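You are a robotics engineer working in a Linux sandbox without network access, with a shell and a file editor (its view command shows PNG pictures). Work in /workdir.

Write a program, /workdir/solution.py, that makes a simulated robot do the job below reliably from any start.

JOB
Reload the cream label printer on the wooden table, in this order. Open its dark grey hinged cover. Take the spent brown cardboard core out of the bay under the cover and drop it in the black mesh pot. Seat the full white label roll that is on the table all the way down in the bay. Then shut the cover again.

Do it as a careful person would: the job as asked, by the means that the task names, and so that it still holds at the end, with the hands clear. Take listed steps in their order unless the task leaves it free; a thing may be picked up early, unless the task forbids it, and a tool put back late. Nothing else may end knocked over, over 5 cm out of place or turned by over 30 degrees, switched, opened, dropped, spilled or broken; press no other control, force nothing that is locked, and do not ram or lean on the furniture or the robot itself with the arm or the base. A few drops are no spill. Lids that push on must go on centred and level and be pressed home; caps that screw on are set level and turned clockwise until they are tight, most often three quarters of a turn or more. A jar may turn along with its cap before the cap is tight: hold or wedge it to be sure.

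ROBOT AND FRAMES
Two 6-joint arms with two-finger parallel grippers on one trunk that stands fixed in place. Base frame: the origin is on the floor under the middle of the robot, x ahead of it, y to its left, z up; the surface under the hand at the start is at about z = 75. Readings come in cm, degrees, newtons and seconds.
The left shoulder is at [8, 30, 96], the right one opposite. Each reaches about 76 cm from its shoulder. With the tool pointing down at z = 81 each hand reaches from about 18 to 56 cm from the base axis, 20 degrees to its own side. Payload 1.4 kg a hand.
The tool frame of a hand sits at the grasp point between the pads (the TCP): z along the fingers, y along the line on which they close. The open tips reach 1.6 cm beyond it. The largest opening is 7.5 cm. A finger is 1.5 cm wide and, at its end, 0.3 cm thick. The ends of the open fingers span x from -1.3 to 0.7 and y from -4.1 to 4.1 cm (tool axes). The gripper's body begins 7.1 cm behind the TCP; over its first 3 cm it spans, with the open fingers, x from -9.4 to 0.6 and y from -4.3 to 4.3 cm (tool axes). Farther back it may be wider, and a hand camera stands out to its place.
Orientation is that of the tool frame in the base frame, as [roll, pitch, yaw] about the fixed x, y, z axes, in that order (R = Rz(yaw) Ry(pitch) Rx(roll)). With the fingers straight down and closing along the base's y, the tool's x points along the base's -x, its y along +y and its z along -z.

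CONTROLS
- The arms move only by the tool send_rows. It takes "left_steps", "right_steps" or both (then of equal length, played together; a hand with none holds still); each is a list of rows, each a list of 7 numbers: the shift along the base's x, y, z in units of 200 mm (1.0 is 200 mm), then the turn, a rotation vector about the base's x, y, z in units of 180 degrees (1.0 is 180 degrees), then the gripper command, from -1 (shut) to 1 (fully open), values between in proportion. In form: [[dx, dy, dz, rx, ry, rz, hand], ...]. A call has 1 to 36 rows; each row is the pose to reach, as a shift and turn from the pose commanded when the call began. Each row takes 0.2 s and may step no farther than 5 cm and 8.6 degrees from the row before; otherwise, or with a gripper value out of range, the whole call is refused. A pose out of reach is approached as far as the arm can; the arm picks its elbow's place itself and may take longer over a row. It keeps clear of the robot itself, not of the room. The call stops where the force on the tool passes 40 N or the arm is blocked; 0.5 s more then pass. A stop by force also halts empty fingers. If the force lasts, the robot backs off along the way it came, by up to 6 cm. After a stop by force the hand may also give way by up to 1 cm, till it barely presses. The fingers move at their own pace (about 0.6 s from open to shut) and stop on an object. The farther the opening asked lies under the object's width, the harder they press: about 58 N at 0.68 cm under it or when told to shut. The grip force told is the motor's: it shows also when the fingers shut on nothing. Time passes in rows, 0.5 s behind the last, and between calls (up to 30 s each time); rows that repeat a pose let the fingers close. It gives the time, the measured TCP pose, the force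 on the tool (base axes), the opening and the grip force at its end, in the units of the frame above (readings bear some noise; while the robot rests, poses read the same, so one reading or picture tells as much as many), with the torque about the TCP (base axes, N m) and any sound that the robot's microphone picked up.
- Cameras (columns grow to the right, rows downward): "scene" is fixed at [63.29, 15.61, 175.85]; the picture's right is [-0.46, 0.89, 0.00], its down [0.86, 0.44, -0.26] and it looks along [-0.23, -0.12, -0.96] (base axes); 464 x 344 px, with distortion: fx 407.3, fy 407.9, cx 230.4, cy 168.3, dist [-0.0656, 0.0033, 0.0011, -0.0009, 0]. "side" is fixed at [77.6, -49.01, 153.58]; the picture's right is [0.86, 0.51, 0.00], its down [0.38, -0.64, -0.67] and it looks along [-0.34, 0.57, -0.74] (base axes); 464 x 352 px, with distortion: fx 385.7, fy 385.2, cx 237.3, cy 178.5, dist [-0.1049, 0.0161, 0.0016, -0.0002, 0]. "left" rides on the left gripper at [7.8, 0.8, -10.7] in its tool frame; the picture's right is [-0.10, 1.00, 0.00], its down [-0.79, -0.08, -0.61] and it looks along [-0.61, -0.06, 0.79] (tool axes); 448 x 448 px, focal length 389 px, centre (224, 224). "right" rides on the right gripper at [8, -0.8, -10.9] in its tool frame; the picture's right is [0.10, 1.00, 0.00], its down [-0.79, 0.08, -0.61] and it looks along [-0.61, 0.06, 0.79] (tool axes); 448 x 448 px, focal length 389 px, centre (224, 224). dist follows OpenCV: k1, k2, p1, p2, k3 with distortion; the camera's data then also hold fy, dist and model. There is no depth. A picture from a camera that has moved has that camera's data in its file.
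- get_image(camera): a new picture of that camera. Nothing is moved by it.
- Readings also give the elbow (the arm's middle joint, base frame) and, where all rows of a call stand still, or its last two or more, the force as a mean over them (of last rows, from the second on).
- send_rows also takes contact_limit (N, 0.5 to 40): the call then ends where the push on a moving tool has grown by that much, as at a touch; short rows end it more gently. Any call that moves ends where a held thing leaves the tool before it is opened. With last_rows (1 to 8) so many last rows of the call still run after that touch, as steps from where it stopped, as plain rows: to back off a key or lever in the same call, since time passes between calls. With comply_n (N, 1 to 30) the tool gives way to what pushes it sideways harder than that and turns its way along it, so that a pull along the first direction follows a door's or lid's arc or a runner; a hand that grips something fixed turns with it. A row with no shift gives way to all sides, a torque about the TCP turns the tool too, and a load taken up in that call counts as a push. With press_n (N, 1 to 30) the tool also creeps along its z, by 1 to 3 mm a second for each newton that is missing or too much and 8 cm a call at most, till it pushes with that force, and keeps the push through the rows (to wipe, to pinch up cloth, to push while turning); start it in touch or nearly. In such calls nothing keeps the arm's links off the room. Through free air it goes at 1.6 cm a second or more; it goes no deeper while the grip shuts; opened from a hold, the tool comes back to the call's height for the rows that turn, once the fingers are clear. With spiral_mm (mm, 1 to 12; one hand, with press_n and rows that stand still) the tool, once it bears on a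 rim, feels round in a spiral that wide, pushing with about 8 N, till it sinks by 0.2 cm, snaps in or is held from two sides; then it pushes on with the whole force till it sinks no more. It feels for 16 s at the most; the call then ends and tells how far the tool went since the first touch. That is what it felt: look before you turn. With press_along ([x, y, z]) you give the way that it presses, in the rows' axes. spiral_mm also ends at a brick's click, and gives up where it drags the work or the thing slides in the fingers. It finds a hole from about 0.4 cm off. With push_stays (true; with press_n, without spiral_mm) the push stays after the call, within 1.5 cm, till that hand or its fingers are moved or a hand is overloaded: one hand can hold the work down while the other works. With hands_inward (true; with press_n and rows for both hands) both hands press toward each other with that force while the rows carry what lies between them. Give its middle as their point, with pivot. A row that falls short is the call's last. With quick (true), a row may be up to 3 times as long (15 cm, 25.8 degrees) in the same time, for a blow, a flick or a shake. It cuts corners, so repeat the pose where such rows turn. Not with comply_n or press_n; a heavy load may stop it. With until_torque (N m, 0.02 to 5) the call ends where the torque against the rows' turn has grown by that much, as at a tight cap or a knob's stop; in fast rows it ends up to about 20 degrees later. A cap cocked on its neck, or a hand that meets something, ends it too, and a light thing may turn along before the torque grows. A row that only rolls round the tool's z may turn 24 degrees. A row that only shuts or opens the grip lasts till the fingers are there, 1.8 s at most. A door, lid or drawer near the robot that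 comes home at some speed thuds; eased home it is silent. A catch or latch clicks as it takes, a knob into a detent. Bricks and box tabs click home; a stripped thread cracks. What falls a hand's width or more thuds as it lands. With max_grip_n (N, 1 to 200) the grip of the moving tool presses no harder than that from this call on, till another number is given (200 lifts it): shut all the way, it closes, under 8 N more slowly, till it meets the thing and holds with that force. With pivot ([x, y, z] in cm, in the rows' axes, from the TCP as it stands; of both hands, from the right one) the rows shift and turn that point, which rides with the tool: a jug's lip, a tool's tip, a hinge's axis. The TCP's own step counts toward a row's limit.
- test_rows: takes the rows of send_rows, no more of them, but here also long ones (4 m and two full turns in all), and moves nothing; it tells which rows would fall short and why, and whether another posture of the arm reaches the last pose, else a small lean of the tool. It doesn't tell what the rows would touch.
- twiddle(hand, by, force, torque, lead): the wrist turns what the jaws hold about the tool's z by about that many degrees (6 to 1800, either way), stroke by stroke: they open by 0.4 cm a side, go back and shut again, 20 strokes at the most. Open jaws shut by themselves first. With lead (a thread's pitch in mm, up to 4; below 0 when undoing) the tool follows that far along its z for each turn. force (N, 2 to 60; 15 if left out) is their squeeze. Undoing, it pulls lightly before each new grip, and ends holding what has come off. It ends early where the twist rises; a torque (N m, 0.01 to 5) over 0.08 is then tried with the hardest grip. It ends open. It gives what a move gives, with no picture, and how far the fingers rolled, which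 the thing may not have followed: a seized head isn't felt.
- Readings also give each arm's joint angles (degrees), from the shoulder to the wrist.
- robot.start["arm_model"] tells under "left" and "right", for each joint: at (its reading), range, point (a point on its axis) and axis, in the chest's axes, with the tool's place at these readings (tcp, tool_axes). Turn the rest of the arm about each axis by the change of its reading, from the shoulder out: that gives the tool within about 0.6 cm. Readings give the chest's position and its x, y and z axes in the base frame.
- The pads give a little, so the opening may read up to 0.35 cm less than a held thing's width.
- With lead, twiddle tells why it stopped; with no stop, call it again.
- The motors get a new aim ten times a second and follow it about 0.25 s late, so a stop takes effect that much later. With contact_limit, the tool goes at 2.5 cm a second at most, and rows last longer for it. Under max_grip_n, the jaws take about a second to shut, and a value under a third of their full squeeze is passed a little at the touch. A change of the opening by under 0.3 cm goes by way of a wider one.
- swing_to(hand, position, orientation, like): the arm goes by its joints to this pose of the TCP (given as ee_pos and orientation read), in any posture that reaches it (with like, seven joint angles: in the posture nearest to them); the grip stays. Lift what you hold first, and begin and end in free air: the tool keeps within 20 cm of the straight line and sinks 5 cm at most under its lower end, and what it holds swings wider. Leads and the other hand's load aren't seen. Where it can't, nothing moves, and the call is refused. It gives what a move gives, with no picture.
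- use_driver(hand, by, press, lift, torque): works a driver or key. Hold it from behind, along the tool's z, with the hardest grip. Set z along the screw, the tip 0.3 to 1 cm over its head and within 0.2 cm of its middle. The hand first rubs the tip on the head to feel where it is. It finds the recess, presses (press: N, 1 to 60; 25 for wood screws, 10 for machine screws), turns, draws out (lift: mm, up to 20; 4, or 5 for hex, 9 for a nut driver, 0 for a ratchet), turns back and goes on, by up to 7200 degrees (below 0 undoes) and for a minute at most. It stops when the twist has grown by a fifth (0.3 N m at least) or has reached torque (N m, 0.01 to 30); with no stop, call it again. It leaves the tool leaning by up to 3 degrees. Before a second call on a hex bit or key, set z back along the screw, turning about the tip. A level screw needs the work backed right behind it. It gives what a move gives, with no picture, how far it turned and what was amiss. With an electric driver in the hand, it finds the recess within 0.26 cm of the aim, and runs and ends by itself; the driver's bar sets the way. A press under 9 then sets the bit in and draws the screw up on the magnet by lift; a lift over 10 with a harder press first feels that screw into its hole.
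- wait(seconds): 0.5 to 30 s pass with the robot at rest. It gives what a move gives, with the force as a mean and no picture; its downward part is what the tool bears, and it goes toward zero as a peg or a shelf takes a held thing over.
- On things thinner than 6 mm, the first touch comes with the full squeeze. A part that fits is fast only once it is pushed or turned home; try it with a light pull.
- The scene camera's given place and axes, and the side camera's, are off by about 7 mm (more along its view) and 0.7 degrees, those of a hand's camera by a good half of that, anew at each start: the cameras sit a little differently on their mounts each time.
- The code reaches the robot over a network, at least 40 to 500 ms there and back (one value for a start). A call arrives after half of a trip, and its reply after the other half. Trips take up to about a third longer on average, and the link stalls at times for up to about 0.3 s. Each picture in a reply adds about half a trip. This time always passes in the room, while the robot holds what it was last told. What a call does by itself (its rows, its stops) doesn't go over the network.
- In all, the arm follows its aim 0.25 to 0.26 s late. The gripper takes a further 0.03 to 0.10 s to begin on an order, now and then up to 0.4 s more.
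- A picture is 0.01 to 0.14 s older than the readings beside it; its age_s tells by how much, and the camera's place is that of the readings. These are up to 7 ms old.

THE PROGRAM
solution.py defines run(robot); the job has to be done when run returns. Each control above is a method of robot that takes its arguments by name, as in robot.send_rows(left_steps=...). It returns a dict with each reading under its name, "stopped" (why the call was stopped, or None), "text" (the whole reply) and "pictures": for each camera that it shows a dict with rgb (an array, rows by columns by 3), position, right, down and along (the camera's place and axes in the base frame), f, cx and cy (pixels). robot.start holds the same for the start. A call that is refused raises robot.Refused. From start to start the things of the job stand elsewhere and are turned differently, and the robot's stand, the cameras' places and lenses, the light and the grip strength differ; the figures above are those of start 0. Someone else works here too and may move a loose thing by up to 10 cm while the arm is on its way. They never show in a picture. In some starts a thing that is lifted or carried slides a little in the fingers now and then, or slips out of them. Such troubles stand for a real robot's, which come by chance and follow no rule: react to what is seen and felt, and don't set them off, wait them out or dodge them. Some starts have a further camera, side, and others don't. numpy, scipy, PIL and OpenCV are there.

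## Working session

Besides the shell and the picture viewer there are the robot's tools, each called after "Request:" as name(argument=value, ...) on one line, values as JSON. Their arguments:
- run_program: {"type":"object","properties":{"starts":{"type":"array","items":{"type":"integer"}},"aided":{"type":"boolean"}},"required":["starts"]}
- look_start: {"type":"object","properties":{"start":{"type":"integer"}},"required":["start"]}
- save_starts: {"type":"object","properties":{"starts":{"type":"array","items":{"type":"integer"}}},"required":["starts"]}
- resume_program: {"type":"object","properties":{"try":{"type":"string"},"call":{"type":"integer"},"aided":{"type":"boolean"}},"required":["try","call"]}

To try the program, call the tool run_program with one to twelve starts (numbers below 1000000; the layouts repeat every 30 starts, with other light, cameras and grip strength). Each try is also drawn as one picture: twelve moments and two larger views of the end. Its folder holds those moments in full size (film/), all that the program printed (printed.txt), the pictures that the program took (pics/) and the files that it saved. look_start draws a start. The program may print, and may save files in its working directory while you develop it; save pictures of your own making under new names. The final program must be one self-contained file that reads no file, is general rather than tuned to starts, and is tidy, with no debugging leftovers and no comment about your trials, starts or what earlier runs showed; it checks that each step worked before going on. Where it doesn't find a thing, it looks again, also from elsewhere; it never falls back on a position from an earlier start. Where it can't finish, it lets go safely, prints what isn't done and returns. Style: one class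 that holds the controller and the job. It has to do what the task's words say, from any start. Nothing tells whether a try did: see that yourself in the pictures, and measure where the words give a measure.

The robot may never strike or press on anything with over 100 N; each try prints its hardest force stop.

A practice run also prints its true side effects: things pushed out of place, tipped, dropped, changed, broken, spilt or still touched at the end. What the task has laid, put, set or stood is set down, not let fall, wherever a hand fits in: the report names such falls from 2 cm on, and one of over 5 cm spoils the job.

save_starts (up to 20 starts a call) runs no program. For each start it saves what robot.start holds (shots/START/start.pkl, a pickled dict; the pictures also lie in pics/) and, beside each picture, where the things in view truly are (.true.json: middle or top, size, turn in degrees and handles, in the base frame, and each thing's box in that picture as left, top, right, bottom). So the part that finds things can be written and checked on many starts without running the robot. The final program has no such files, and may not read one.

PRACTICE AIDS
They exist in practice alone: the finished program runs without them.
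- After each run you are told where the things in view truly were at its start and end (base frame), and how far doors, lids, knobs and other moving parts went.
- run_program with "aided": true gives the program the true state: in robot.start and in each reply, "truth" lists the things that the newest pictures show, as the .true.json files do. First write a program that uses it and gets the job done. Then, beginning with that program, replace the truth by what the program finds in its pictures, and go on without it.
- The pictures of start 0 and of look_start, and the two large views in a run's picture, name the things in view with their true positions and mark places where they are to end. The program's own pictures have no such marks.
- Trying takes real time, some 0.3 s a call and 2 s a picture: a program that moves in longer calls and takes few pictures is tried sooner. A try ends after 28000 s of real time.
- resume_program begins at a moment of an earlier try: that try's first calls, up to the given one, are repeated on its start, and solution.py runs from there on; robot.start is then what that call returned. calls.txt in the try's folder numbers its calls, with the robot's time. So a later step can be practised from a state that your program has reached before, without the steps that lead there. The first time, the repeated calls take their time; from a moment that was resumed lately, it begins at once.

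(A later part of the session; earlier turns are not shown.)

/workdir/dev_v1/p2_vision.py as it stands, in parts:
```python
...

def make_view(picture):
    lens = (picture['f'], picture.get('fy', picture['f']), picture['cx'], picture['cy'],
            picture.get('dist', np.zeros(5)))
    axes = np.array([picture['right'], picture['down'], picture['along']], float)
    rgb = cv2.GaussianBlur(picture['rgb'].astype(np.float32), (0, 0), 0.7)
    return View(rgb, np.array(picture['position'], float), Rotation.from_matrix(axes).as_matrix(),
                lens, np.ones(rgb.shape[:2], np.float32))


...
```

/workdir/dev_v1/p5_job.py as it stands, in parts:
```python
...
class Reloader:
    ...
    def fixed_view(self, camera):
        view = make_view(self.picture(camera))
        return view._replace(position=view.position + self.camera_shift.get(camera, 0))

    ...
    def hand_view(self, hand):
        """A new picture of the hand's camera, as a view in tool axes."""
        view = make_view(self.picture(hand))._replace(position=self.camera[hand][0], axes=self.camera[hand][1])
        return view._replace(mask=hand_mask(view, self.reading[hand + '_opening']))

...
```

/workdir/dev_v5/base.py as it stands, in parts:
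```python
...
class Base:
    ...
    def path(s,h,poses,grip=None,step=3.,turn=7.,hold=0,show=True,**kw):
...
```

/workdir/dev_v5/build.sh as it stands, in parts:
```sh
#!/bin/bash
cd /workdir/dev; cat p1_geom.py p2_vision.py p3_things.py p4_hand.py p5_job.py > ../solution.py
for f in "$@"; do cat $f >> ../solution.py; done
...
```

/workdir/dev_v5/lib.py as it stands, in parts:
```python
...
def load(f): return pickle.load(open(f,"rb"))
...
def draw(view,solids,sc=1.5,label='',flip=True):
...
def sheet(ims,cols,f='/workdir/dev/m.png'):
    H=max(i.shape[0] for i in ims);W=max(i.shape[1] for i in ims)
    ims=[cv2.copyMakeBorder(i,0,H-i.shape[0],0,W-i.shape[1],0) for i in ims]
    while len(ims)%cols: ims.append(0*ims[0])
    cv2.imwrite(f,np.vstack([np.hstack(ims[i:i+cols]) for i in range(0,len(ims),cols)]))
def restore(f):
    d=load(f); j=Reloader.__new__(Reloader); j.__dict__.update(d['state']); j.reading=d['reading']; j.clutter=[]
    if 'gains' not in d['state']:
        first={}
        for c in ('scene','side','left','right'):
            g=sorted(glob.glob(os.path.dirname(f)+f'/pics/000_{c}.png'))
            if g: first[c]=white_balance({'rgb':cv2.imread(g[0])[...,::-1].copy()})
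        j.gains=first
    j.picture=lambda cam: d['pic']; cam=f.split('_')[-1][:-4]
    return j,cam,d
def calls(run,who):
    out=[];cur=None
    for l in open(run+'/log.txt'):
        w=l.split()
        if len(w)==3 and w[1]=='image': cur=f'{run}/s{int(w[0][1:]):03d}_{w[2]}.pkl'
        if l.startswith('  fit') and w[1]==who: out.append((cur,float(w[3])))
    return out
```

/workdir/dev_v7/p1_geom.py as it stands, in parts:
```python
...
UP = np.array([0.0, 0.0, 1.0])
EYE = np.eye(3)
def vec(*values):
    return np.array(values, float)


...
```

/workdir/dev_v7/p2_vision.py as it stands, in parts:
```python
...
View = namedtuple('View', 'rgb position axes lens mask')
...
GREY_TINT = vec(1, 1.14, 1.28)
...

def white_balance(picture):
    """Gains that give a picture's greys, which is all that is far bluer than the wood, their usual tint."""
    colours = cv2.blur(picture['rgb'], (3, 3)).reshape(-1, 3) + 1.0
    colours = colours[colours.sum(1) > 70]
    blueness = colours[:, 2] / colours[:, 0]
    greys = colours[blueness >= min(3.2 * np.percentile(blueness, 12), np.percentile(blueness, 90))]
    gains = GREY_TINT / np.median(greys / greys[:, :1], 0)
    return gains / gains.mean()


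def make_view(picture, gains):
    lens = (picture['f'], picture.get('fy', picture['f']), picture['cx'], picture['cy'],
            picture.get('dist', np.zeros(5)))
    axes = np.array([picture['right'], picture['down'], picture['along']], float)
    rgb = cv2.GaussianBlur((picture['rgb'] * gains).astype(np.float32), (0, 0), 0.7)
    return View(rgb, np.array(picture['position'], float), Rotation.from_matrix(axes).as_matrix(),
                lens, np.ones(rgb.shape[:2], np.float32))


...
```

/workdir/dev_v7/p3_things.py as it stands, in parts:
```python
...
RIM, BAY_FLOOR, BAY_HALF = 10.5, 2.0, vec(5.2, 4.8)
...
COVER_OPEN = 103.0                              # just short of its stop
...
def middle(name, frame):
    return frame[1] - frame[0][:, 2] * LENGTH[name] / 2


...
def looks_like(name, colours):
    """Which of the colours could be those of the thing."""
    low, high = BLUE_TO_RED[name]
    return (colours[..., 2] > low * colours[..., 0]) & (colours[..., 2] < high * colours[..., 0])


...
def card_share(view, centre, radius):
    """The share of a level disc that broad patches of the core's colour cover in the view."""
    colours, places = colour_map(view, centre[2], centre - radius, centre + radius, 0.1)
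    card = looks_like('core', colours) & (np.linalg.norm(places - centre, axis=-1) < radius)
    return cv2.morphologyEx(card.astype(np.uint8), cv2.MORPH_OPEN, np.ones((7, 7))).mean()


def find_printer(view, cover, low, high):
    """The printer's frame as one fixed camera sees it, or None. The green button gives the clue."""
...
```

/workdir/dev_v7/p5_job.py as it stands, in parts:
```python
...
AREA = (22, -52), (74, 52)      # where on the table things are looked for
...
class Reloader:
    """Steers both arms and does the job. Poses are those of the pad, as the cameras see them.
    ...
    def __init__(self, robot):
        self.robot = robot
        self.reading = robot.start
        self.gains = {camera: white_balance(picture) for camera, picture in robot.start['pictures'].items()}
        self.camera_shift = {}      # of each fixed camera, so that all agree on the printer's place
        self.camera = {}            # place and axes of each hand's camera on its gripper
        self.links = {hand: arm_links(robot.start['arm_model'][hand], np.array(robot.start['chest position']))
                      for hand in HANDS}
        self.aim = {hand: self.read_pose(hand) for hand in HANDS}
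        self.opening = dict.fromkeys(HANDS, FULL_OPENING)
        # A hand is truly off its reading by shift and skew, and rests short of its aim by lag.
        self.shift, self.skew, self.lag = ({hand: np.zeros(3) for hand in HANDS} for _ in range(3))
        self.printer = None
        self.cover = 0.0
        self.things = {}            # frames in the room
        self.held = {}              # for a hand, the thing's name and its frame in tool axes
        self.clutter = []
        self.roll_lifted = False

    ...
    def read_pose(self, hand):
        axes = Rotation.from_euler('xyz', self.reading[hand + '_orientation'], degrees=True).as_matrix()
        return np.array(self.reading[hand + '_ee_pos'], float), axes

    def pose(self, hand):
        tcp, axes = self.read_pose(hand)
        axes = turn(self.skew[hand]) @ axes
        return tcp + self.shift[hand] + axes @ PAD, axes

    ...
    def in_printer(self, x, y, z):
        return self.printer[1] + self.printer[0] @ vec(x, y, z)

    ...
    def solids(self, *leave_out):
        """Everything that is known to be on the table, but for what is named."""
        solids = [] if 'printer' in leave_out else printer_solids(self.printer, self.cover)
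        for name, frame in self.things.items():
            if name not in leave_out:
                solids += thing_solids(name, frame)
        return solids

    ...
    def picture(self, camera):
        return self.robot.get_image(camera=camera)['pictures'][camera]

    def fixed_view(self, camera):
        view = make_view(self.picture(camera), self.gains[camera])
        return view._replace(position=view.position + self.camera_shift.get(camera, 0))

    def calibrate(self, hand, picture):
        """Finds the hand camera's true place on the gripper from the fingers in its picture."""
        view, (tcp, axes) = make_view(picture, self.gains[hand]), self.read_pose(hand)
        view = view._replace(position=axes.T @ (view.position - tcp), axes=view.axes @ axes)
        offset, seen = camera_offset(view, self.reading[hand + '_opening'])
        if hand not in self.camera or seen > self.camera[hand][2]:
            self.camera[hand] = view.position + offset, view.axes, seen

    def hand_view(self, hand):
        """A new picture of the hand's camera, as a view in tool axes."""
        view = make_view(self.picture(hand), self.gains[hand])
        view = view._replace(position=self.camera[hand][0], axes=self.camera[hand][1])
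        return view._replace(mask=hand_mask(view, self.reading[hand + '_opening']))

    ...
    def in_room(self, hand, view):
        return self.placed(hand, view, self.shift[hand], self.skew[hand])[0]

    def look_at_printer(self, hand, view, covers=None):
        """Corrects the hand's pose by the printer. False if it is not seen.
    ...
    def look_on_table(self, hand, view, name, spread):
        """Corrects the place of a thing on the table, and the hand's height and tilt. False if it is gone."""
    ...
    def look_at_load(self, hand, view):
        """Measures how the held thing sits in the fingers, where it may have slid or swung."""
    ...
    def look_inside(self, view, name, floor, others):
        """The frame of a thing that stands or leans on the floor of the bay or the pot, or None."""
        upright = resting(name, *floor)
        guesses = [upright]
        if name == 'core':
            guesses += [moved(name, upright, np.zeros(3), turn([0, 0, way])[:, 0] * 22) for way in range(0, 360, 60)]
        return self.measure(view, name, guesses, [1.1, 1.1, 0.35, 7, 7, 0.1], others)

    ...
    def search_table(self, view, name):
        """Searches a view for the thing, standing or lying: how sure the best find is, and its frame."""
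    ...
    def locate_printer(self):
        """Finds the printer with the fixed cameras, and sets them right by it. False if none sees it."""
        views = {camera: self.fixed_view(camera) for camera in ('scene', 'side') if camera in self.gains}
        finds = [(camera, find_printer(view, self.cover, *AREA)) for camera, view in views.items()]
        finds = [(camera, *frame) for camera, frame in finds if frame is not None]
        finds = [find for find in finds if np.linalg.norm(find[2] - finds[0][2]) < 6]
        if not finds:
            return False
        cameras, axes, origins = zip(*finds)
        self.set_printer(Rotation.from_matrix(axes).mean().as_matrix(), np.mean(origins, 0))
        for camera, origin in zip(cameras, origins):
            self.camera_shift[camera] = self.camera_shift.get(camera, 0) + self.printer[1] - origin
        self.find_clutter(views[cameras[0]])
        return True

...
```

View /workdir/dev/m.png

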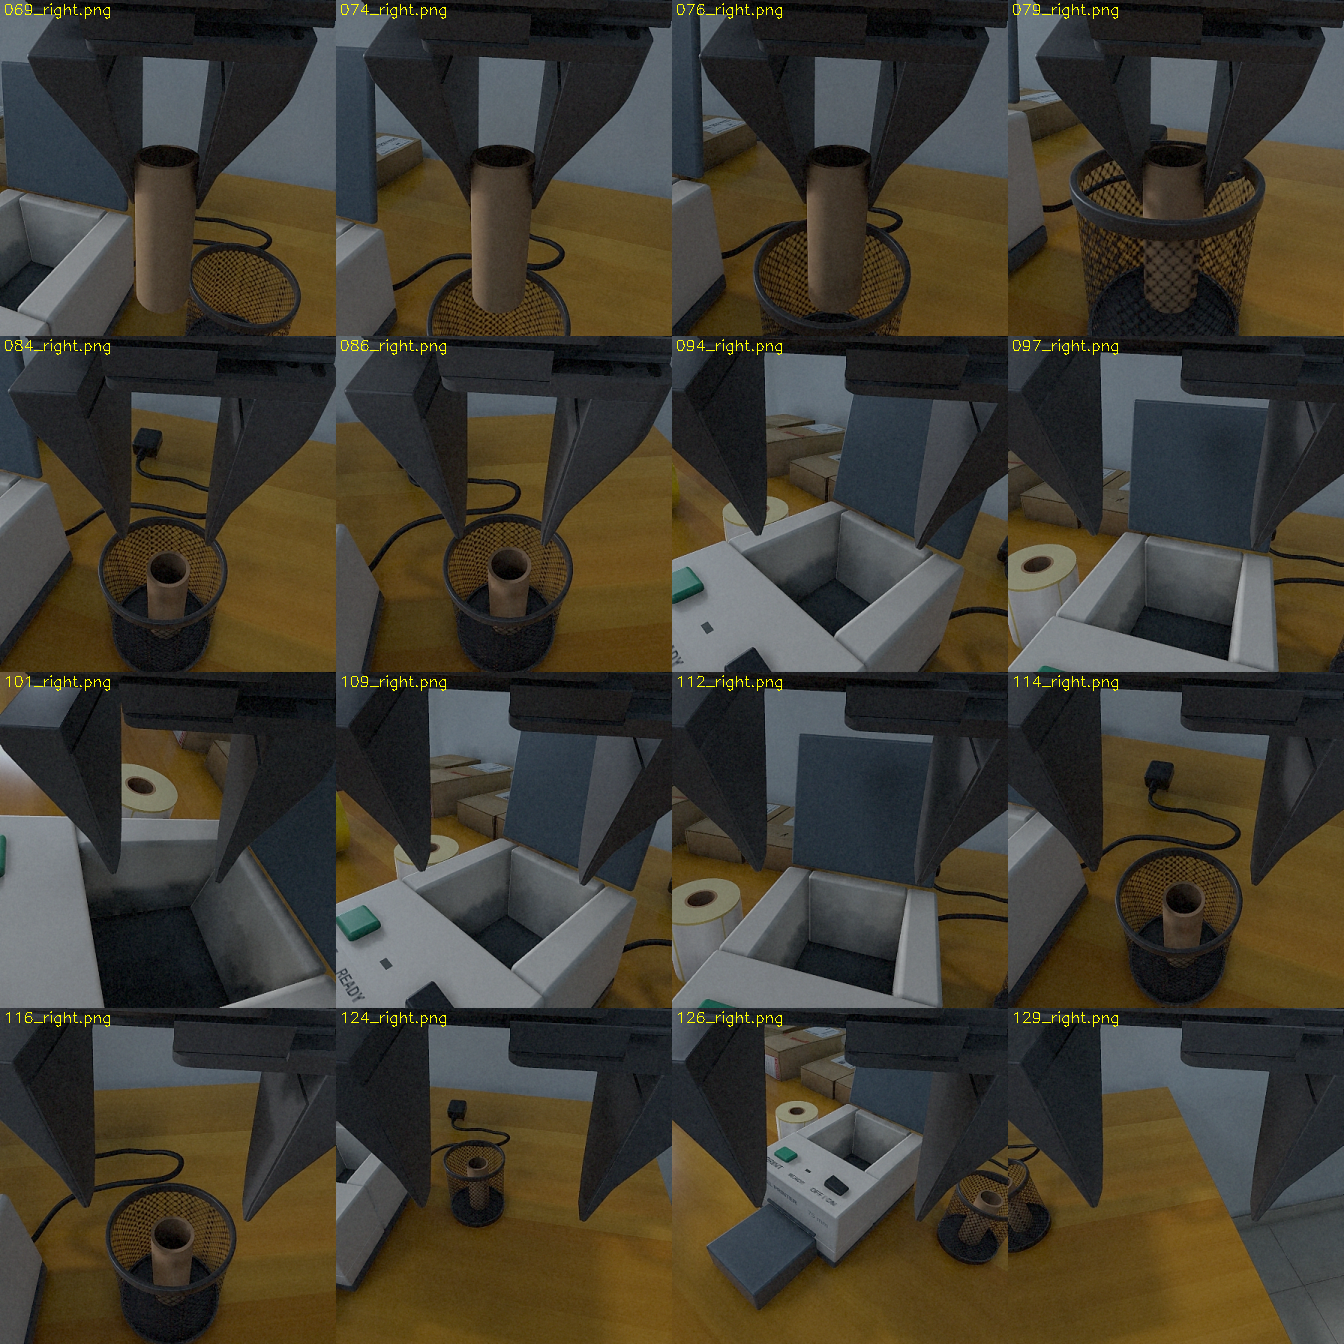

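```bash
cd /workdir/dev; cat > t34.py <<'EOF'
from lib import *
R='/workdir/runs/031_start623601/pics/'
def pic(n):
    p=json.load(open(R+n+'.json')); p['rgb']=cv2.imread(R+n+'.png')[...,::-1].copy(); return p
g=white_balance(pic('000_right')); print('gains',g, 'own',white_balance(pic('084_right')),white_balance(pic('094_right')))
ims=[]
for n,(u,v) in (('084_right',(222,353)),('114_right',(231,352)),('069_right',(218,320))):
    view=make_view(pic(n),g); im=view.rgb[::-1,::-1]
    patch=im[v-8:v+8,u-12:u+12].reshape(-1,3); wood=im[330:380,380:420].reshape(-1,3)
    print(n,'core',patch.mean(0),'b/r',np.percentile(patch[:,2]/patch[:,0],[5,50,95]),'wood',wood.mean(0),np.percentile(wood[:,2]/wood[:,0],[5,50,95]))
    m=looks_like('core',im)
    o=np.clip(255*(im/255)**.7,0,255).astype(np.uint8)[...,::-1].copy(); ims+= [o,(m[...,None]*np.ones(3)*255).astype(np.uint8)]
ims.append(cv2.imread(R+'000_right.png'))
sheet(ims[0::2][:3]+ims[1::2]+ims[-1:],3)
EOF
python3 t34.py
```

```text
gains [0.47 0.71 1.83] own [0.94 1.01 1.05] [0.94 1.   1.06]
084_right core [17.11 18.25 30.72] b/r [1.43 1.82 2.06] wood [35.4  35.09 24.52] [0.54 0.7  0.83]
114_right core [17.73 19.41 33.3 ] b/r [1.35 1.92 2.2 ] wood [33.67 32.92 21.55] [0.5  0.64 0.79]
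069_right core [20.42 24.3  44.88] b/r [2.05 2.19 2.36] wood [28.68 30.77 27.28] [0.66 0.82 3.87]
```

View /workdir/dev/m.png

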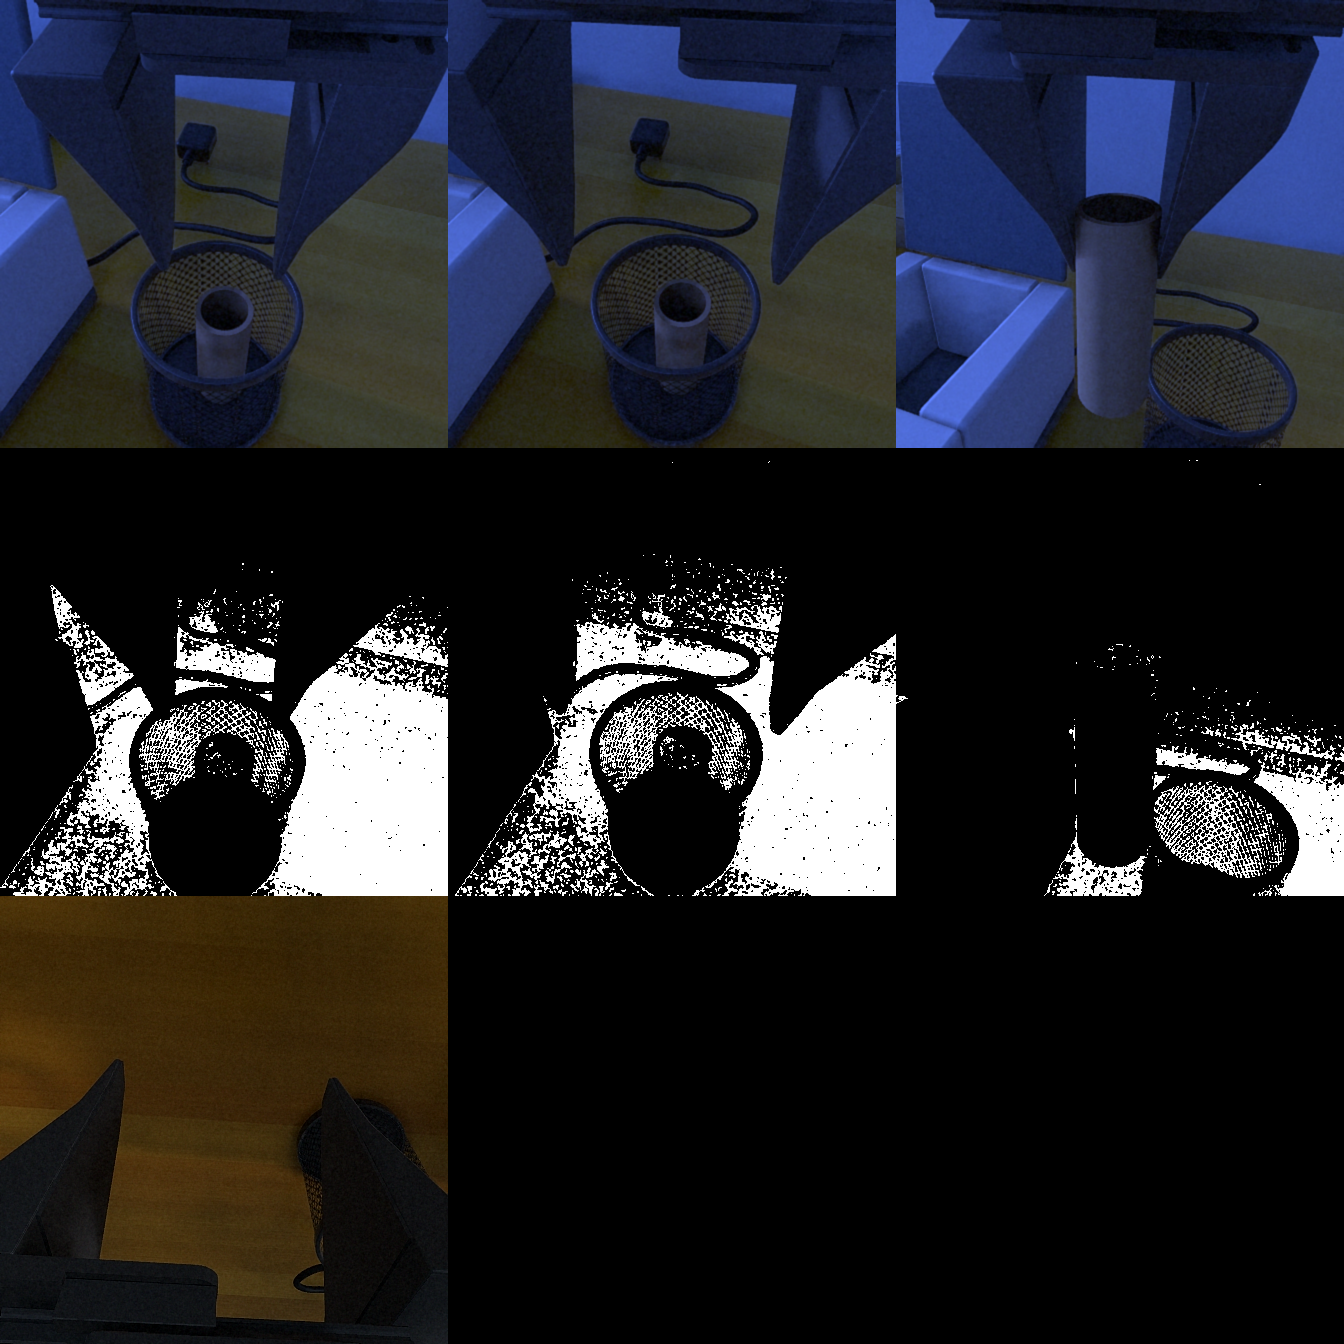

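```bash
cd /workdir/dev; cat > t35.py <<'EOF'
from lib import *
import collections
def wb_old(rgb): return white_balance({'rgb':rgb})
def wb_new(rgb,floor):
    colours = cv2.blur(rgb, (5, 5)).reshape(-1, 3)[::7] + 1.0
    colours = colours[colours.sum(1) > floor(colours.sum(1))]
    blueness = colours[:, 2] / colours[:, 0]
    greys = colours[blueness >= min(3.2 * np.percentile(blueness, 12), np.percentile(blueness, 90))]
    gains = GREY_TINT / np.median(greys / greys[:, :1], 0)
    return gains / gains.mean()
W={'old':wb_old,'f30':lambda r:wb_new(r,lambda s:30),'p10':lambda r:wb_new(r,lambda s:np.percentile(s,10))}
res=collections.defaultdict(list); seen=set()
for run in sorted(glob.glob('/workdir/runs/0[123]*_start*'))[::-1]:
    st=run.split('start')[1]
    if st in seen or len(glob.glob(run+'/pics/*_right.png'))<8: continue
    seen.add(st)
    for cam in ('left','right'):
        fs=sorted(glob.glob(run+f'/pics/*_{cam}.png'))[:14]
        ims=[cv2.imread(f)[...,::-1].copy() for f in fs]
        for k,w in W.items():
            g=np.array([w(i) for i in ims]); br=np.log(g[:,2]/g[:,0]); ref=np.median(br[1:])
            res[k].append((br[0]-ref,np.abs(br[1:]-ref).max(),ref,ims[0].mean(),os.path.basename(run),cam))
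for k,v in res.items():
    a=np.array([r[:4] for r in v]); print(k,len(a),'first-ref',np.percentile(a[:,0],[0,2,10,50,90,98,100]),'later maxdev',np.percentile(a[:,1],[50,90,98,100]),'ref',np.percentile(a[:,2],[0,5,50,95,100]))
    print('   worst',[(round(r[0],2),round(r[3]),r[4],r[5]) for r in sorted(v,key=lambda r:-abs(r[0]))[:5]])
EOF
time python3 t35.py
```

```text
old 196 first-ref [-0.06 -0.03  0.01  0.08  0.19  0.25  1.34] later maxdev [0.29 0.35 0.37 0.42] ref [-0.79 -0.22 -0.05  0.07  0.18]
   worst [(np.float64(1.34), 31, '031_start623601', 'right'), (np.float64(0.27), 61, '018_start107', 'right'), (np.float64(0.26), 68, '030_start756462', 'left'), (np.float64(0.26), 56, '031_start623601', 'left'), (np.float64(0.25), 65, '014_start3055', 'right')]
f30 196 first-ref [-0.03  0.01  0.05  0.12  0.24  0.3   0.32] later maxdev [0.28 0.35 0.37 0.39] ref [-0.89 -0.31 -0.09  0.07  0.18]
   worst [(np.float64(0.32), 56, '022_start140', 'right'), (np.float64(0.31), 53, '021_start129', 'right'), (np.float64(0.31), 55, '018_start149', 'left'), (np.float64(0.3), 53, '018_start4520', 'right'), (np.float64(0.3), 52, '030_start389785', 'right')]
p10 196 first-ref [-0.06 -0.03  0.    0.07  0.18  0.24  0.27] later maxdev [0.28 0.35 0.37 0.38] ref [-0.85 -0.26 -0.06  0.07  0.19]
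   worst [(np.float64(0.27), 61, '018_start107', 'right'), (np.float64(0.26), 53, '021_start129', 'right'), (np.float64(0.26), 53, '018_start4520', 'right'), (np.float64(0.25), 56, '031_start623601', 'left'), (np.float64(0.24), 46, '028_start504145', 'right')]
real	1m27.493s
user	1m19.254s
sys	0m2.990s
```

```bash
cd /workdir/dev; python3 - <<'EOF'
def sub(path, old, new):
    s = open(path).read()
    assert s.count(old) == 1, (path, old, s.count(old))
    open(path, 'w').write(s.replace(old, new))
sub('p2_vision.py', """    colours = cv2.blur(picture['rgb'], (3, 3)).reshape(-1, 3) + 1.0
    colours = colours[colours.sum(1) > 70]
""", """    colours = cv2.blur(picture['rgb'], (5, 5)).reshape(-1, 3) + 1.0
    colours = colours[colours.sum(1) >= np.percentile(colours.sum(1), 10)]
""")
EOF
cat > t36.py <<'EOF'
from lib import *
import re
cases=[]
for run in sorted(glob.glob('/workdir/runs/0[123]*_start*')):
    if not os.path.exists(run+'/log.txt') or int(os.path.basename(run)[:3])<17: continue
    L=open(run+'/log.txt').read().split('\n')
    for i,l in enumerate(L):
        if 'look_in_pot/travel' in l:
            for m in L[i+1:i+6]:
                w=m.split()
                if len(w)==3 and w[1]=='image':
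                    f=f'{run}/s{int(w[0][1:]):03d}_{w[2]}.pkl'
                    if f not in cases: cases.append(f)
                    break
print(len(cases)); out=[]
for f in cases:
    j,cam,d=restore(f)
    if 'pot' not in j.things: continue
    j.gains[cam]=white_balance({'rgb':cv2.imread(os.path.dirname(f)+f'/pics/000_{cam}.png')[...,::-1].copy()})
    view=j.hand_view(cam)
    if not j.look_on_table(cam,view,'pot',0.8): continue
    out.append((f,j.in_room(cam,view)._asdict(),j.things['pot'][1]))
pickle.dump(out,open('t36.pkl','wb'))
EOF
python3 t36.py; cat > t37.py <<'EOF'
from lib import *
D=load('t36.pkl'); ims=[]; rows=[]
for f,v,top in D:
    v=View(**v); r=[]
    for k in (.7,.8,.9,1,1.2,1.45):
        w=v._replace(rgb=v.rgb*np.float32([k**-.5,1,k**.5]))
        r.append(min(card_share(w,top-d*UP,3.4) for d in (0,9.8)))
    rows.append((r[3],r,f,v,top))
rows.sort(key=lambda r:r[0])
for _,r,f,v,top in rows[:24]:
    print(f[14:],np.round(r,3)); ims.append(draw(v,None,.5,f[14:]))
print(len(rows)); print(np.percentile([r[1] for r in rows if r[0]>.02],[0,5,25,50],axis=0))
sheet(ims,6)
EOF
python3 t37.py
```

```text
87
021_start123/s074_right.pkl [0. 0. 0. 0. 0. 0.]
021_start123/s076_right.pkl [0. 0. 0. 0. 0. 0.]
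021_start126/s075_right.pkl [0.07 0.   0.   0.   0.   0.  ]
021_start126/s077_right.pkl [0. 0. 0. 0. 0. 0.]
021_start126/s100_right.pkl [0.05 0.   0.   0.   0.   0.  ]
021_start126/s102_right.pkl [0. 0. 0. 0. 0. 0.]
021_start126/s137_right.pkl [0.04 0.   0.   0.   0.   0.  ]
021_start126/s139_right.pkl [0. 0. 0. 0. 0. 0.]
021_start126/s162_right.pkl [0.06 0.02 0.   0.   0.   0.  ]
021_start126/s164_right.pkl [0. 0. 0. 0. 0. 0.]
021_start126/s186_right.pkl [0.05 0.   0.   0.   0.   0.  ]
021_start126/s188_right.pkl [0. 0. 0. 0. 0. 0.]
022_start123/s072_right.pkl [0. 0. 0. 0. 0. 0.]
022_start123/s074_right.pkl [0. 0. 0. 0. 0. 0.]
022_start126/s070_right.pkl [0.12 0.01 0.   0.   0.   0.  ]
022_start126/s072_right.pkl [0.08 0.01 0.   0.   0.   0.  ]
022_start131/s073_right.pkl [0.04 0.   0.   0.   0.   0.  ]
022_start131/s075_right.pkl [0.04 0.   0.   0.   0.   0.  ]
022_start140/s074_right.pkl [0. 0. 0. 0. 0. 0.]
022_start140/s076_right.pkl [0. 0. 0. 0. 0. 0.]
022_start144/s070_right.pkl [0. 0. 0. 0. 0. 0.]
022_start144/s072_right.pkl [0. 0. 0. 0. 0. 0.]
023_start121/s069_right.pkl [0. 0. 0. 0. 0. 0.]
023_start121/s071_right.pkl [0.02 0.01 0.01 0.   0.   0.  ]
86
[[0.   0.06 0.1  0.09 0.06 0.  ]
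 [0.04 0.11 0.11 0.14 0.12 0.01]
 [0.07 0.14 0.17 0.18 0.17 0.06]
 [0.09 0.17 0.19 0.2  0.18 0.08]]
```

View /workdir/dev/m.png

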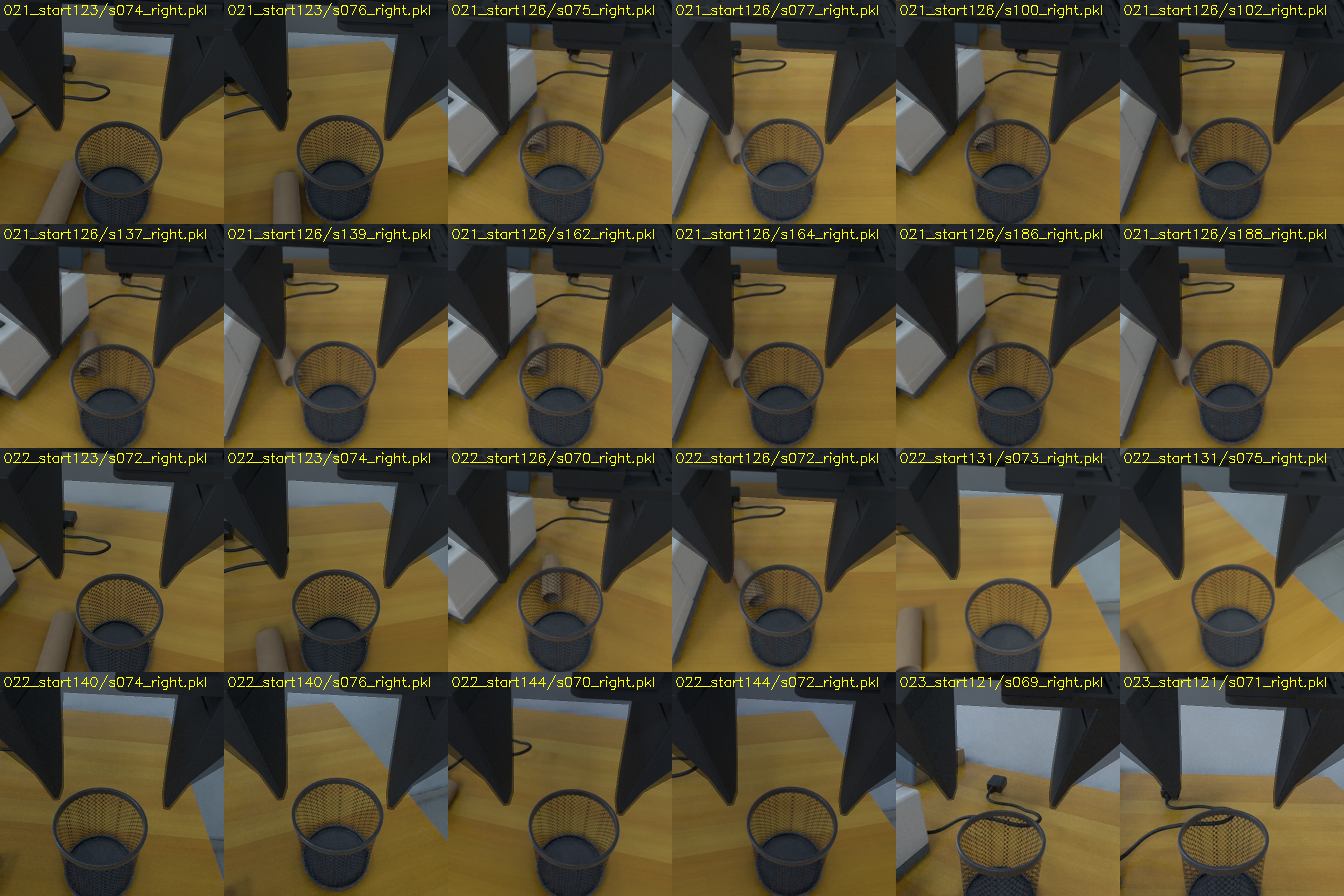

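```bash
cd /workdir/dev; cat > t38.py <<'EOF'
from lib import *
D=load('t36.pkl'); res={}
ks=np.exp(np.arange(-.6,.61,.05))
def wb(f): return white_balance({'rgb':cv2.imread(f)[...,::-1].copy()})
cache={}
for f,v,top in D:
    v=View(**v); run=os.path.dirname(f); g0=wb(run+'/pics/000_right.png')
    full=min(card_share(v,top-d*UP,3.4) for d in (0,9.8))>.02
    rgb=load(f)['pic']; own=white_balance(rgb)
    prev=[s for s in sorted(glob.glob(run+'/s*_right.pkl')) if s<=f]
    for s in prev:
        if s not in cache: cache[s]=white_balance(load(s)['pic'])
    med=np.median([g0]+[cache[s] for s in prev],0)
    for name,g in (('start',g0),('own',own),('median',med)):
        sh=np.array([min(card_share(v._replace(rgb=v.rgb*np.float32(g/g0*[k**-.5,1,k**.5])),top-d*UP,3.4) for d in (0,9.8)) for k in ks])
        ok=np.log(ks[sh>.04])
        res.setdefault((name,full),[]).append((ok.min(),ok.max()) if len(ok) else (-9,-9))
for k,a in res.items():
    a=np.array(a); print(k,len(a),'passes from',np.percentile(a[:,0],[0,50,90,100]),'to',np.percentile(a[:,1],[0,10,50,90,100]))
EOF
time python3 t38.py
```

```text
('start', np.True_) 53 passes from [-0.6  -0.45 -0.35 -0.25] to [0.2  0.35 0.45 0.5  0.6 ]
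('own', np.True_) 53 passes from [-0.6  -0.5  -0.4  -0.35] to [0.25 0.3  0.4  0.45 0.55]
('median', np.True_) 53 passes from [-0.6  -0.35 -0.3  -0.2 ] to [0.25 0.4  0.5  0.6  0.6 ]
('start', np.False_) 33 passes from [-9.  -0.6 -0.6 -0.6] to [-9.   -9.   -0.5  -0.3  -0.25]
('own', np.False_) 33 passes from [-9.  -0.6 -0.6 -0.6] to [-9.   -9.   -0.55 -0.35 -0.3 ]
('median', np.False_) 33 passes from [-9.  -0.6 -0.6 -0.6] to [-9.  -9.  -0.4 -0.2 -0.1]
real	0m57.239s
user	0m48.584s
sys	0m4.522s
```

```bash
cd /workdir/dev; grep -n "gains" p*.py; python3 - <<'EOF'
def sub(path, old, new):
    s = open(path).read()
    assert s.count(old) == 1, (path, old, s.count(old))
    open(path, 'w').write(s.replace(old, new))
sub('p2_vision.py', "def white_balance(picture):", "def white_balance(rgb):")
sub('p2_vision.py', "cv2.blur(picture['rgb'], (5, 5)).reshape(-1, 3) + 1.0", "cv2.blur(rgb, (5, 5))[::2, ::2].reshape(-1, 3) + 1.0")
sub('p2_vision.py', "def make_view(picture, gains):", "def make_view(picture):")
sub('p2_vision.py', "(picture['rgb'] * gains).astype", "(picture['rgb'] * white_balance(picture['rgb'])).astype")
sub('p5_job.py', """        self.gains = {camera: white_balance(picture) for camera, picture in robot.start['pictures'].items()}
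""", """        self.fixed_cameras = [camera for camera in ('scene', 'side') if camera in robot.start['pictures']]
""")
sub('p5_job.py', "make_view(self.picture(camera), self.gains[camera])", "make_view(self.picture(camera))")
sub('p5_job.py', "make_view(picture, self.gains[hand])", "make_view(picture)")
sub('p5_job.py', "make_view(self.picture(hand), self.gains[hand])", "make_view(self.picture(hand))")
sub('p5_job.py', "for camera in ('scene', 'side') if camera in self.gains}", "for camera in self.fixed_cameras}")
sub('lib.py', """    if 'gains' not in d['state']:
        first={}
        for c in ('scene','side','left','right'):
            g=sorted(glob.glob(os.path.dirname(f)+f'/pics/000_{c}.png'))
            if g: first[c]=white_balance({'rgb':cv2.imread(g[0])[...,::-1].copy()})
        j.gains=first
""", "")
EOF
grep -n "gains" p*.py
cat > t39.py <<'EOF'
from lib import *
import lib
new=lib.white_balance; res={}
runs=sorted(glob.glob('/workdir/runs/030_*'))[int(sys.argv[1])::2]
for run in runs:
    todo=[]
    for who in ('look_at_printer','look_at_load','look_on_table','search_table','find_printer'):
        todo+=[(f,who) for f in dict(calls(run,who))]
    for f,who in todo:
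        out=[]
        for old in (True,False):
            j,cam,d=restore(f); lib.white_balance=(lambda rgb:j.gains[cam]) if old else new
            if who=='find_printer':
                r=find_printer(j.fixed_view(cam),j.cover,*AREA); out.append(vec(99,0,0) if r is None else r[1]); continue
            if who=='search_table':
                j.links={}; name='roll' if 'pot' in j.things else 'pot'
                s,fr=j.search_table(j.fixed_view(cam),name); out.append(vec(*fr[1][:2],s)); continue
            v=j.hand_view(cam)
            if who=='look_at_printer':
                ok=j.look_at_printer(cam,v,[j.cover,0,COVER_OPEN] if 'sight_printer' in open(run+'/log.txt').read().split(f'c{int(f.split("/s")[-1][:3])} image')[0].split('\n')[-2] else None); out.append(j.pose(cam)[0]+99*(not ok))
            elif who=='look_at_load':
                j.look_at_load(cam,v); out.append(middle(*j.load(cam)))
            else:
                name='pot' if cam=='right' else 'roll'
                ok=j.look_on_table(cam,v,name,.8); out.append(j.things[name][1]-j.pose(cam)[0]+99*(not ok))
        e=np.linalg.norm(out[0]-out[1]); res.setdefault(who,[]).append(e)
        if e>.25: print(f[14:],who,*out)
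for k,v in res.items(): print(k,len(v),np.percentile(v,[50,90,99,100]))
EOF
export OMP_NUM_THREADS=1 OPENBLAS_NUM_THREADS=1; (python3 t39.py 0 > o0.txt 2>&1 &) ; time python3 t39.py 1; sleep 15; cat o0.txt
```

```text
p2_vision.py:34:    gains = GREY_TINT / np.median(greys / greys[:, :1], 0)
p2_vision.py:35:    return gains / gains.mean()
p2_vision.py:38:def make_view(picture, gains):
p2_vision.py:42:    rgb = cv2.GaussianBlur((picture['rgb'] * gains).astype(np.float32), (0, 0), 0.7)
p5_job.py:29:        self.gains = {camera: white_balance(picture) for camera, picture in robot.start['pictures'].items()}
p5_job.py:201:        view = make_view(self.picture(camera), self.gains[camera])
p5_job.py:206:        view, (tcp, axes) = make_view(picture, self.gains[hand]), self.read_pose(hand)
p5_job.py:214:        view = make_view(self.picture(hand), self.gains[hand])
p5_job.py:402:        views = {camera: self.fixed_view(camera) for camera in ('scene', 'side') if camera in self.gains}
p2_vision.py:34:    gains = GREY_TINT / np.median(greys / greys[:, :1], 0)
p2_vision.py:35:    return gains / gains.mean()
look_at_printer 107 [0.   0.   0.01 0.02]
look_at_load 48 [0.   0.   0.01 0.01]
look_on_table 60 [0. 0. 0. 0.]
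search_table 12 [0. 0. 0. 0.]
find_printer 7 [0. 0. 0. 0.]
030_start212386/s005_side.pkl find_printer [46.68  4.91 74.55] [46.63  5.17 74.33]
look_at_printer 102 [0.   0.   0.01 0.01]
look_at_load 48 [0.   0.   0.01 0.01]
look_on_table 60 [0.   0.   0.01 0.01]
search_table 12 [0. 0. 0. 0.]
find_printer 6 [0.   0.18 0.33 0.35]
real	3m43.398s
user	3m23.463s
sys	0m4.798s
```

Request:
save_starts(starts=[623601])

```text
shots/623601: start.pkl, pics/000_scene.true.json, pics/000_right.true.json, pics/000_left.true.json, pics/000_side.true.json
```

```bash
cd /workdir/dev; cat > t40.py <<'EOF'
from lib import *
import lib
R='/workdir/runs/031_start623601/pics/'
class Fake: start=load('/workdir/shots/623601/start.pkl')
j=Reloader(Fake); h='right'
tcp,axes=j.read_pose(h); v=make_view(Fake.start['pictures'][h]); cpos=axes.T@(v.position-tcp); cax=v.axes@axes
def setpic(n,op):
    p=json.load(open(R+n+'_right.json')); p['rgb']=cv2.imread(R+n+'_right.png')[...,::-1].copy()
    v=make_view(p); A=v.axes.T@cax; t=v.position-A@cpos
    j.reading=dict(j.reading,right_ee_pos=t,right_orientation=Rotation.from_matrix(A).as_euler('xyz',degrees=True),right_opening=op)
    j.picture=lambda c:p; return p
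j.calibrate(h,Fake.start['pictures'][h]); print(j.camera[h][::2]); j.calibrate(h,setpic('004',7.5)); print(j.camera[h][::2])
j.printer=EYE,vec(48.3,-2,75); j.cover=100.; j.things['pot']=EYE,vec(51.3,-20.1,84.8)
_fit=fit
def f2(scene,prior,spread):
    x,s=_fit(scene,prior,spread); sc.append(round(float(s),2)); return x,s
lib.fit=f2
for n in ('049','094','097','109','112','136','138'):
    sc=[]; setpic(n,7.5); view=j.hand_view(h); ok=j.look_at_printer(h,view,[j.cover])
    fr=j.look_inside(j.in_room(h,view),'core',j.in_printer(0,0,BAY_FLOOR),j.solids())
    print(n,ok,fr is not None,sc)
for n,op in (('084',3.8),('086',3.8),('114',7.5),('116',7.5)):
    sc=[]; setpic(n,op); view=j.hand_view(h); ok=j.look_on_table(h,view,'pot',.8); top=j.things['pot'][1]
    print(n,ok,sc,[card_share(j.in_room(h,view),top-d*UP,3.4) for d in (0,9.8)])
EOF
python3 t40.py; grep -h "look_in_bay" ../runs/0[123]*/log.txt | awk '{print $4}' | sort -n | uniq -c | tr '\n' ' '
```

```text
(array([  7.67,  -0.78, -10.64]), np.float64(0.7625))
(array([  7.64,  -0.8 , -10.62]), np.float64(0.9875))
049 True True [0.91, 0.99]
094 True False [0.95, 0.35, 0.48, 0.43, 0.4, 0.36, 0.36, 0.38]
097 True False [0.99, 0.37, 0.33, 0.25, 0.32, 0.36, 0.4, 0.42]
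109 True False [0.94, 0.33, 0.31, 0.33, 0.39, 0.39, 0.37, 0.39]
112 True False [0.99, 0.32, 0.43, 0.3, 0.31, 0.29, 0.33, 0.4]
136 True False [0.95, 0.33, 0.34, 0.35, 0.36, 0.38, 0.38, 0.42]
138 True False [0.99, 0.35, 0.31, 0.28, 0.36, 0.37, 0.4, 0.36]
084 True [0.93] [np.float64(0.1342993079584775), np.float64(0.22491349480968859)]
086 True [0.94] [np.float64(0.14424740484429066), np.float64(0.21626297577854672)]
114 True [0.93] [np.float64(0.10294117647058823), np.float64(0.20371972318339102)]
116 True [0.95] [np.float64(0.1342993079584775), np.float64(0.21885813148788927)]
      1 0.04       1 0.05       4 0.06       2 0.07       2 0.08       1 0.09       6 0.10       7 0.11       5 0.12       5 0.13       5 0.14      11 0.15       9 0.16      10 0.17      20 0.18      17 0.19      22 0.20      14 0.21      15 0.22      13 0.23      19 0.24      15 0.25      15 0.26      15 0.27      11 0.28      10 0.29       6 0.30       7 0.31       4 0.32       6 0.33       2 0.34       1 0.35       2 0.36       4 0.38       1 0.39       3 0.40       4 0.41       1 0.42       2 0.43       1 0.44       5 0.45      10 0.46       6 0.47       4 0.48       1 0.49       3 0.50       2 0.52       1 0.66       1 0.69       1 0.87       1 0.88       2 0.89       2 0.90       2 0.91       5 0.92       7 0.93       9 0.94      12 0.95      20 0.96       9 0.97       4 0.98      25 0.99      50 1.00 
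```

```bash
cd /workdir/dev; cat build.sh; ./build.sh; awk 'length>120' /workdir/solution.py | wc -l; wc -l /workdir/solution.py; diff /workdir/solution.py <(cat /workdir/dev_v7/p1_geom.py /workdir/dev_v7/p2_vision.py /workdir/dev_v7/p3_things.py /workdir/dev_v7/p4_hand.py /workdir/dev_v7/p5_job.py); rm -rf /workdir/dev_v8; cp -r /workdir/dev /workdir/dev_v8; python3 -c "import ast;ast.parse(open('/workdir/solution.py').read())"
```

```text
#!/bin/bash
cd /workdir/dev; cat p1_geom.py p2_vision.py p3_things.py p4_hand.py p5_job.py > ../solution.py
for f in "$@"; do cat $f >> ../solution.py; done
python3 -c "import ast;ast.parse(open('/workdir/solution.py').read())"
0
1407 /workdir/solution.py
82c82
< def white_balance(rgb):
---
> def white_balance(picture):
84,85c84,85
<     colours = cv2.blur(rgb, (5, 5))[::2, ::2].reshape(-1, 3) + 1.0
<     colours = colours[colours.sum(1) >= np.percentile(colours.sum(1), 10)]
---
>     colours = cv2.blur(picture['rgb'], (3, 3)).reshape(-1, 3) + 1.0
>     colours = colours[colours.sum(1) > 70]
92c92
< def make_view(picture):
---
> def make_view(picture, gains):
96c96
<     rgb = cv2.GaussianBlur((picture['rgb'] * white_balance(picture['rgb'])).astype(np.float32), (0, 0), 0.7)
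---
>     rgb = cv2.GaussianBlur((picture['rgb'] * gains).astype(np.float32), (0, 0), 0.7)
613c613
<         self.fixed_cameras = [camera for camera in ('scene', 'side') if camera in robot.start['pictures']]
---
>         self.gains = {camera: white_balance(picture) for camera, picture in robot.start['pictures'].items()}
785c785
<         view = make_view(self.picture(camera))
---
>         view = make_view(self.picture(camera), self.gains[camera])
790c790
<         view, (tcp, axes) = make_view(picture), self.read_pose(hand)
---
>         view, (tcp, axes) = make_view(picture, self.gains[hand]), self.read_pose(hand)
798c798
<         view = make_view(self.picture(hand))
---
>         view = make_view(self.picture(hand), self.gains[hand])
986c986
<         views = {camera: self.fixed_view(camera) for camera in self.fixed_cameras}
---
>         views = {camera: self.fixed_view(camera) for camera in ('scene', 'side') if camera in self.gains}
```

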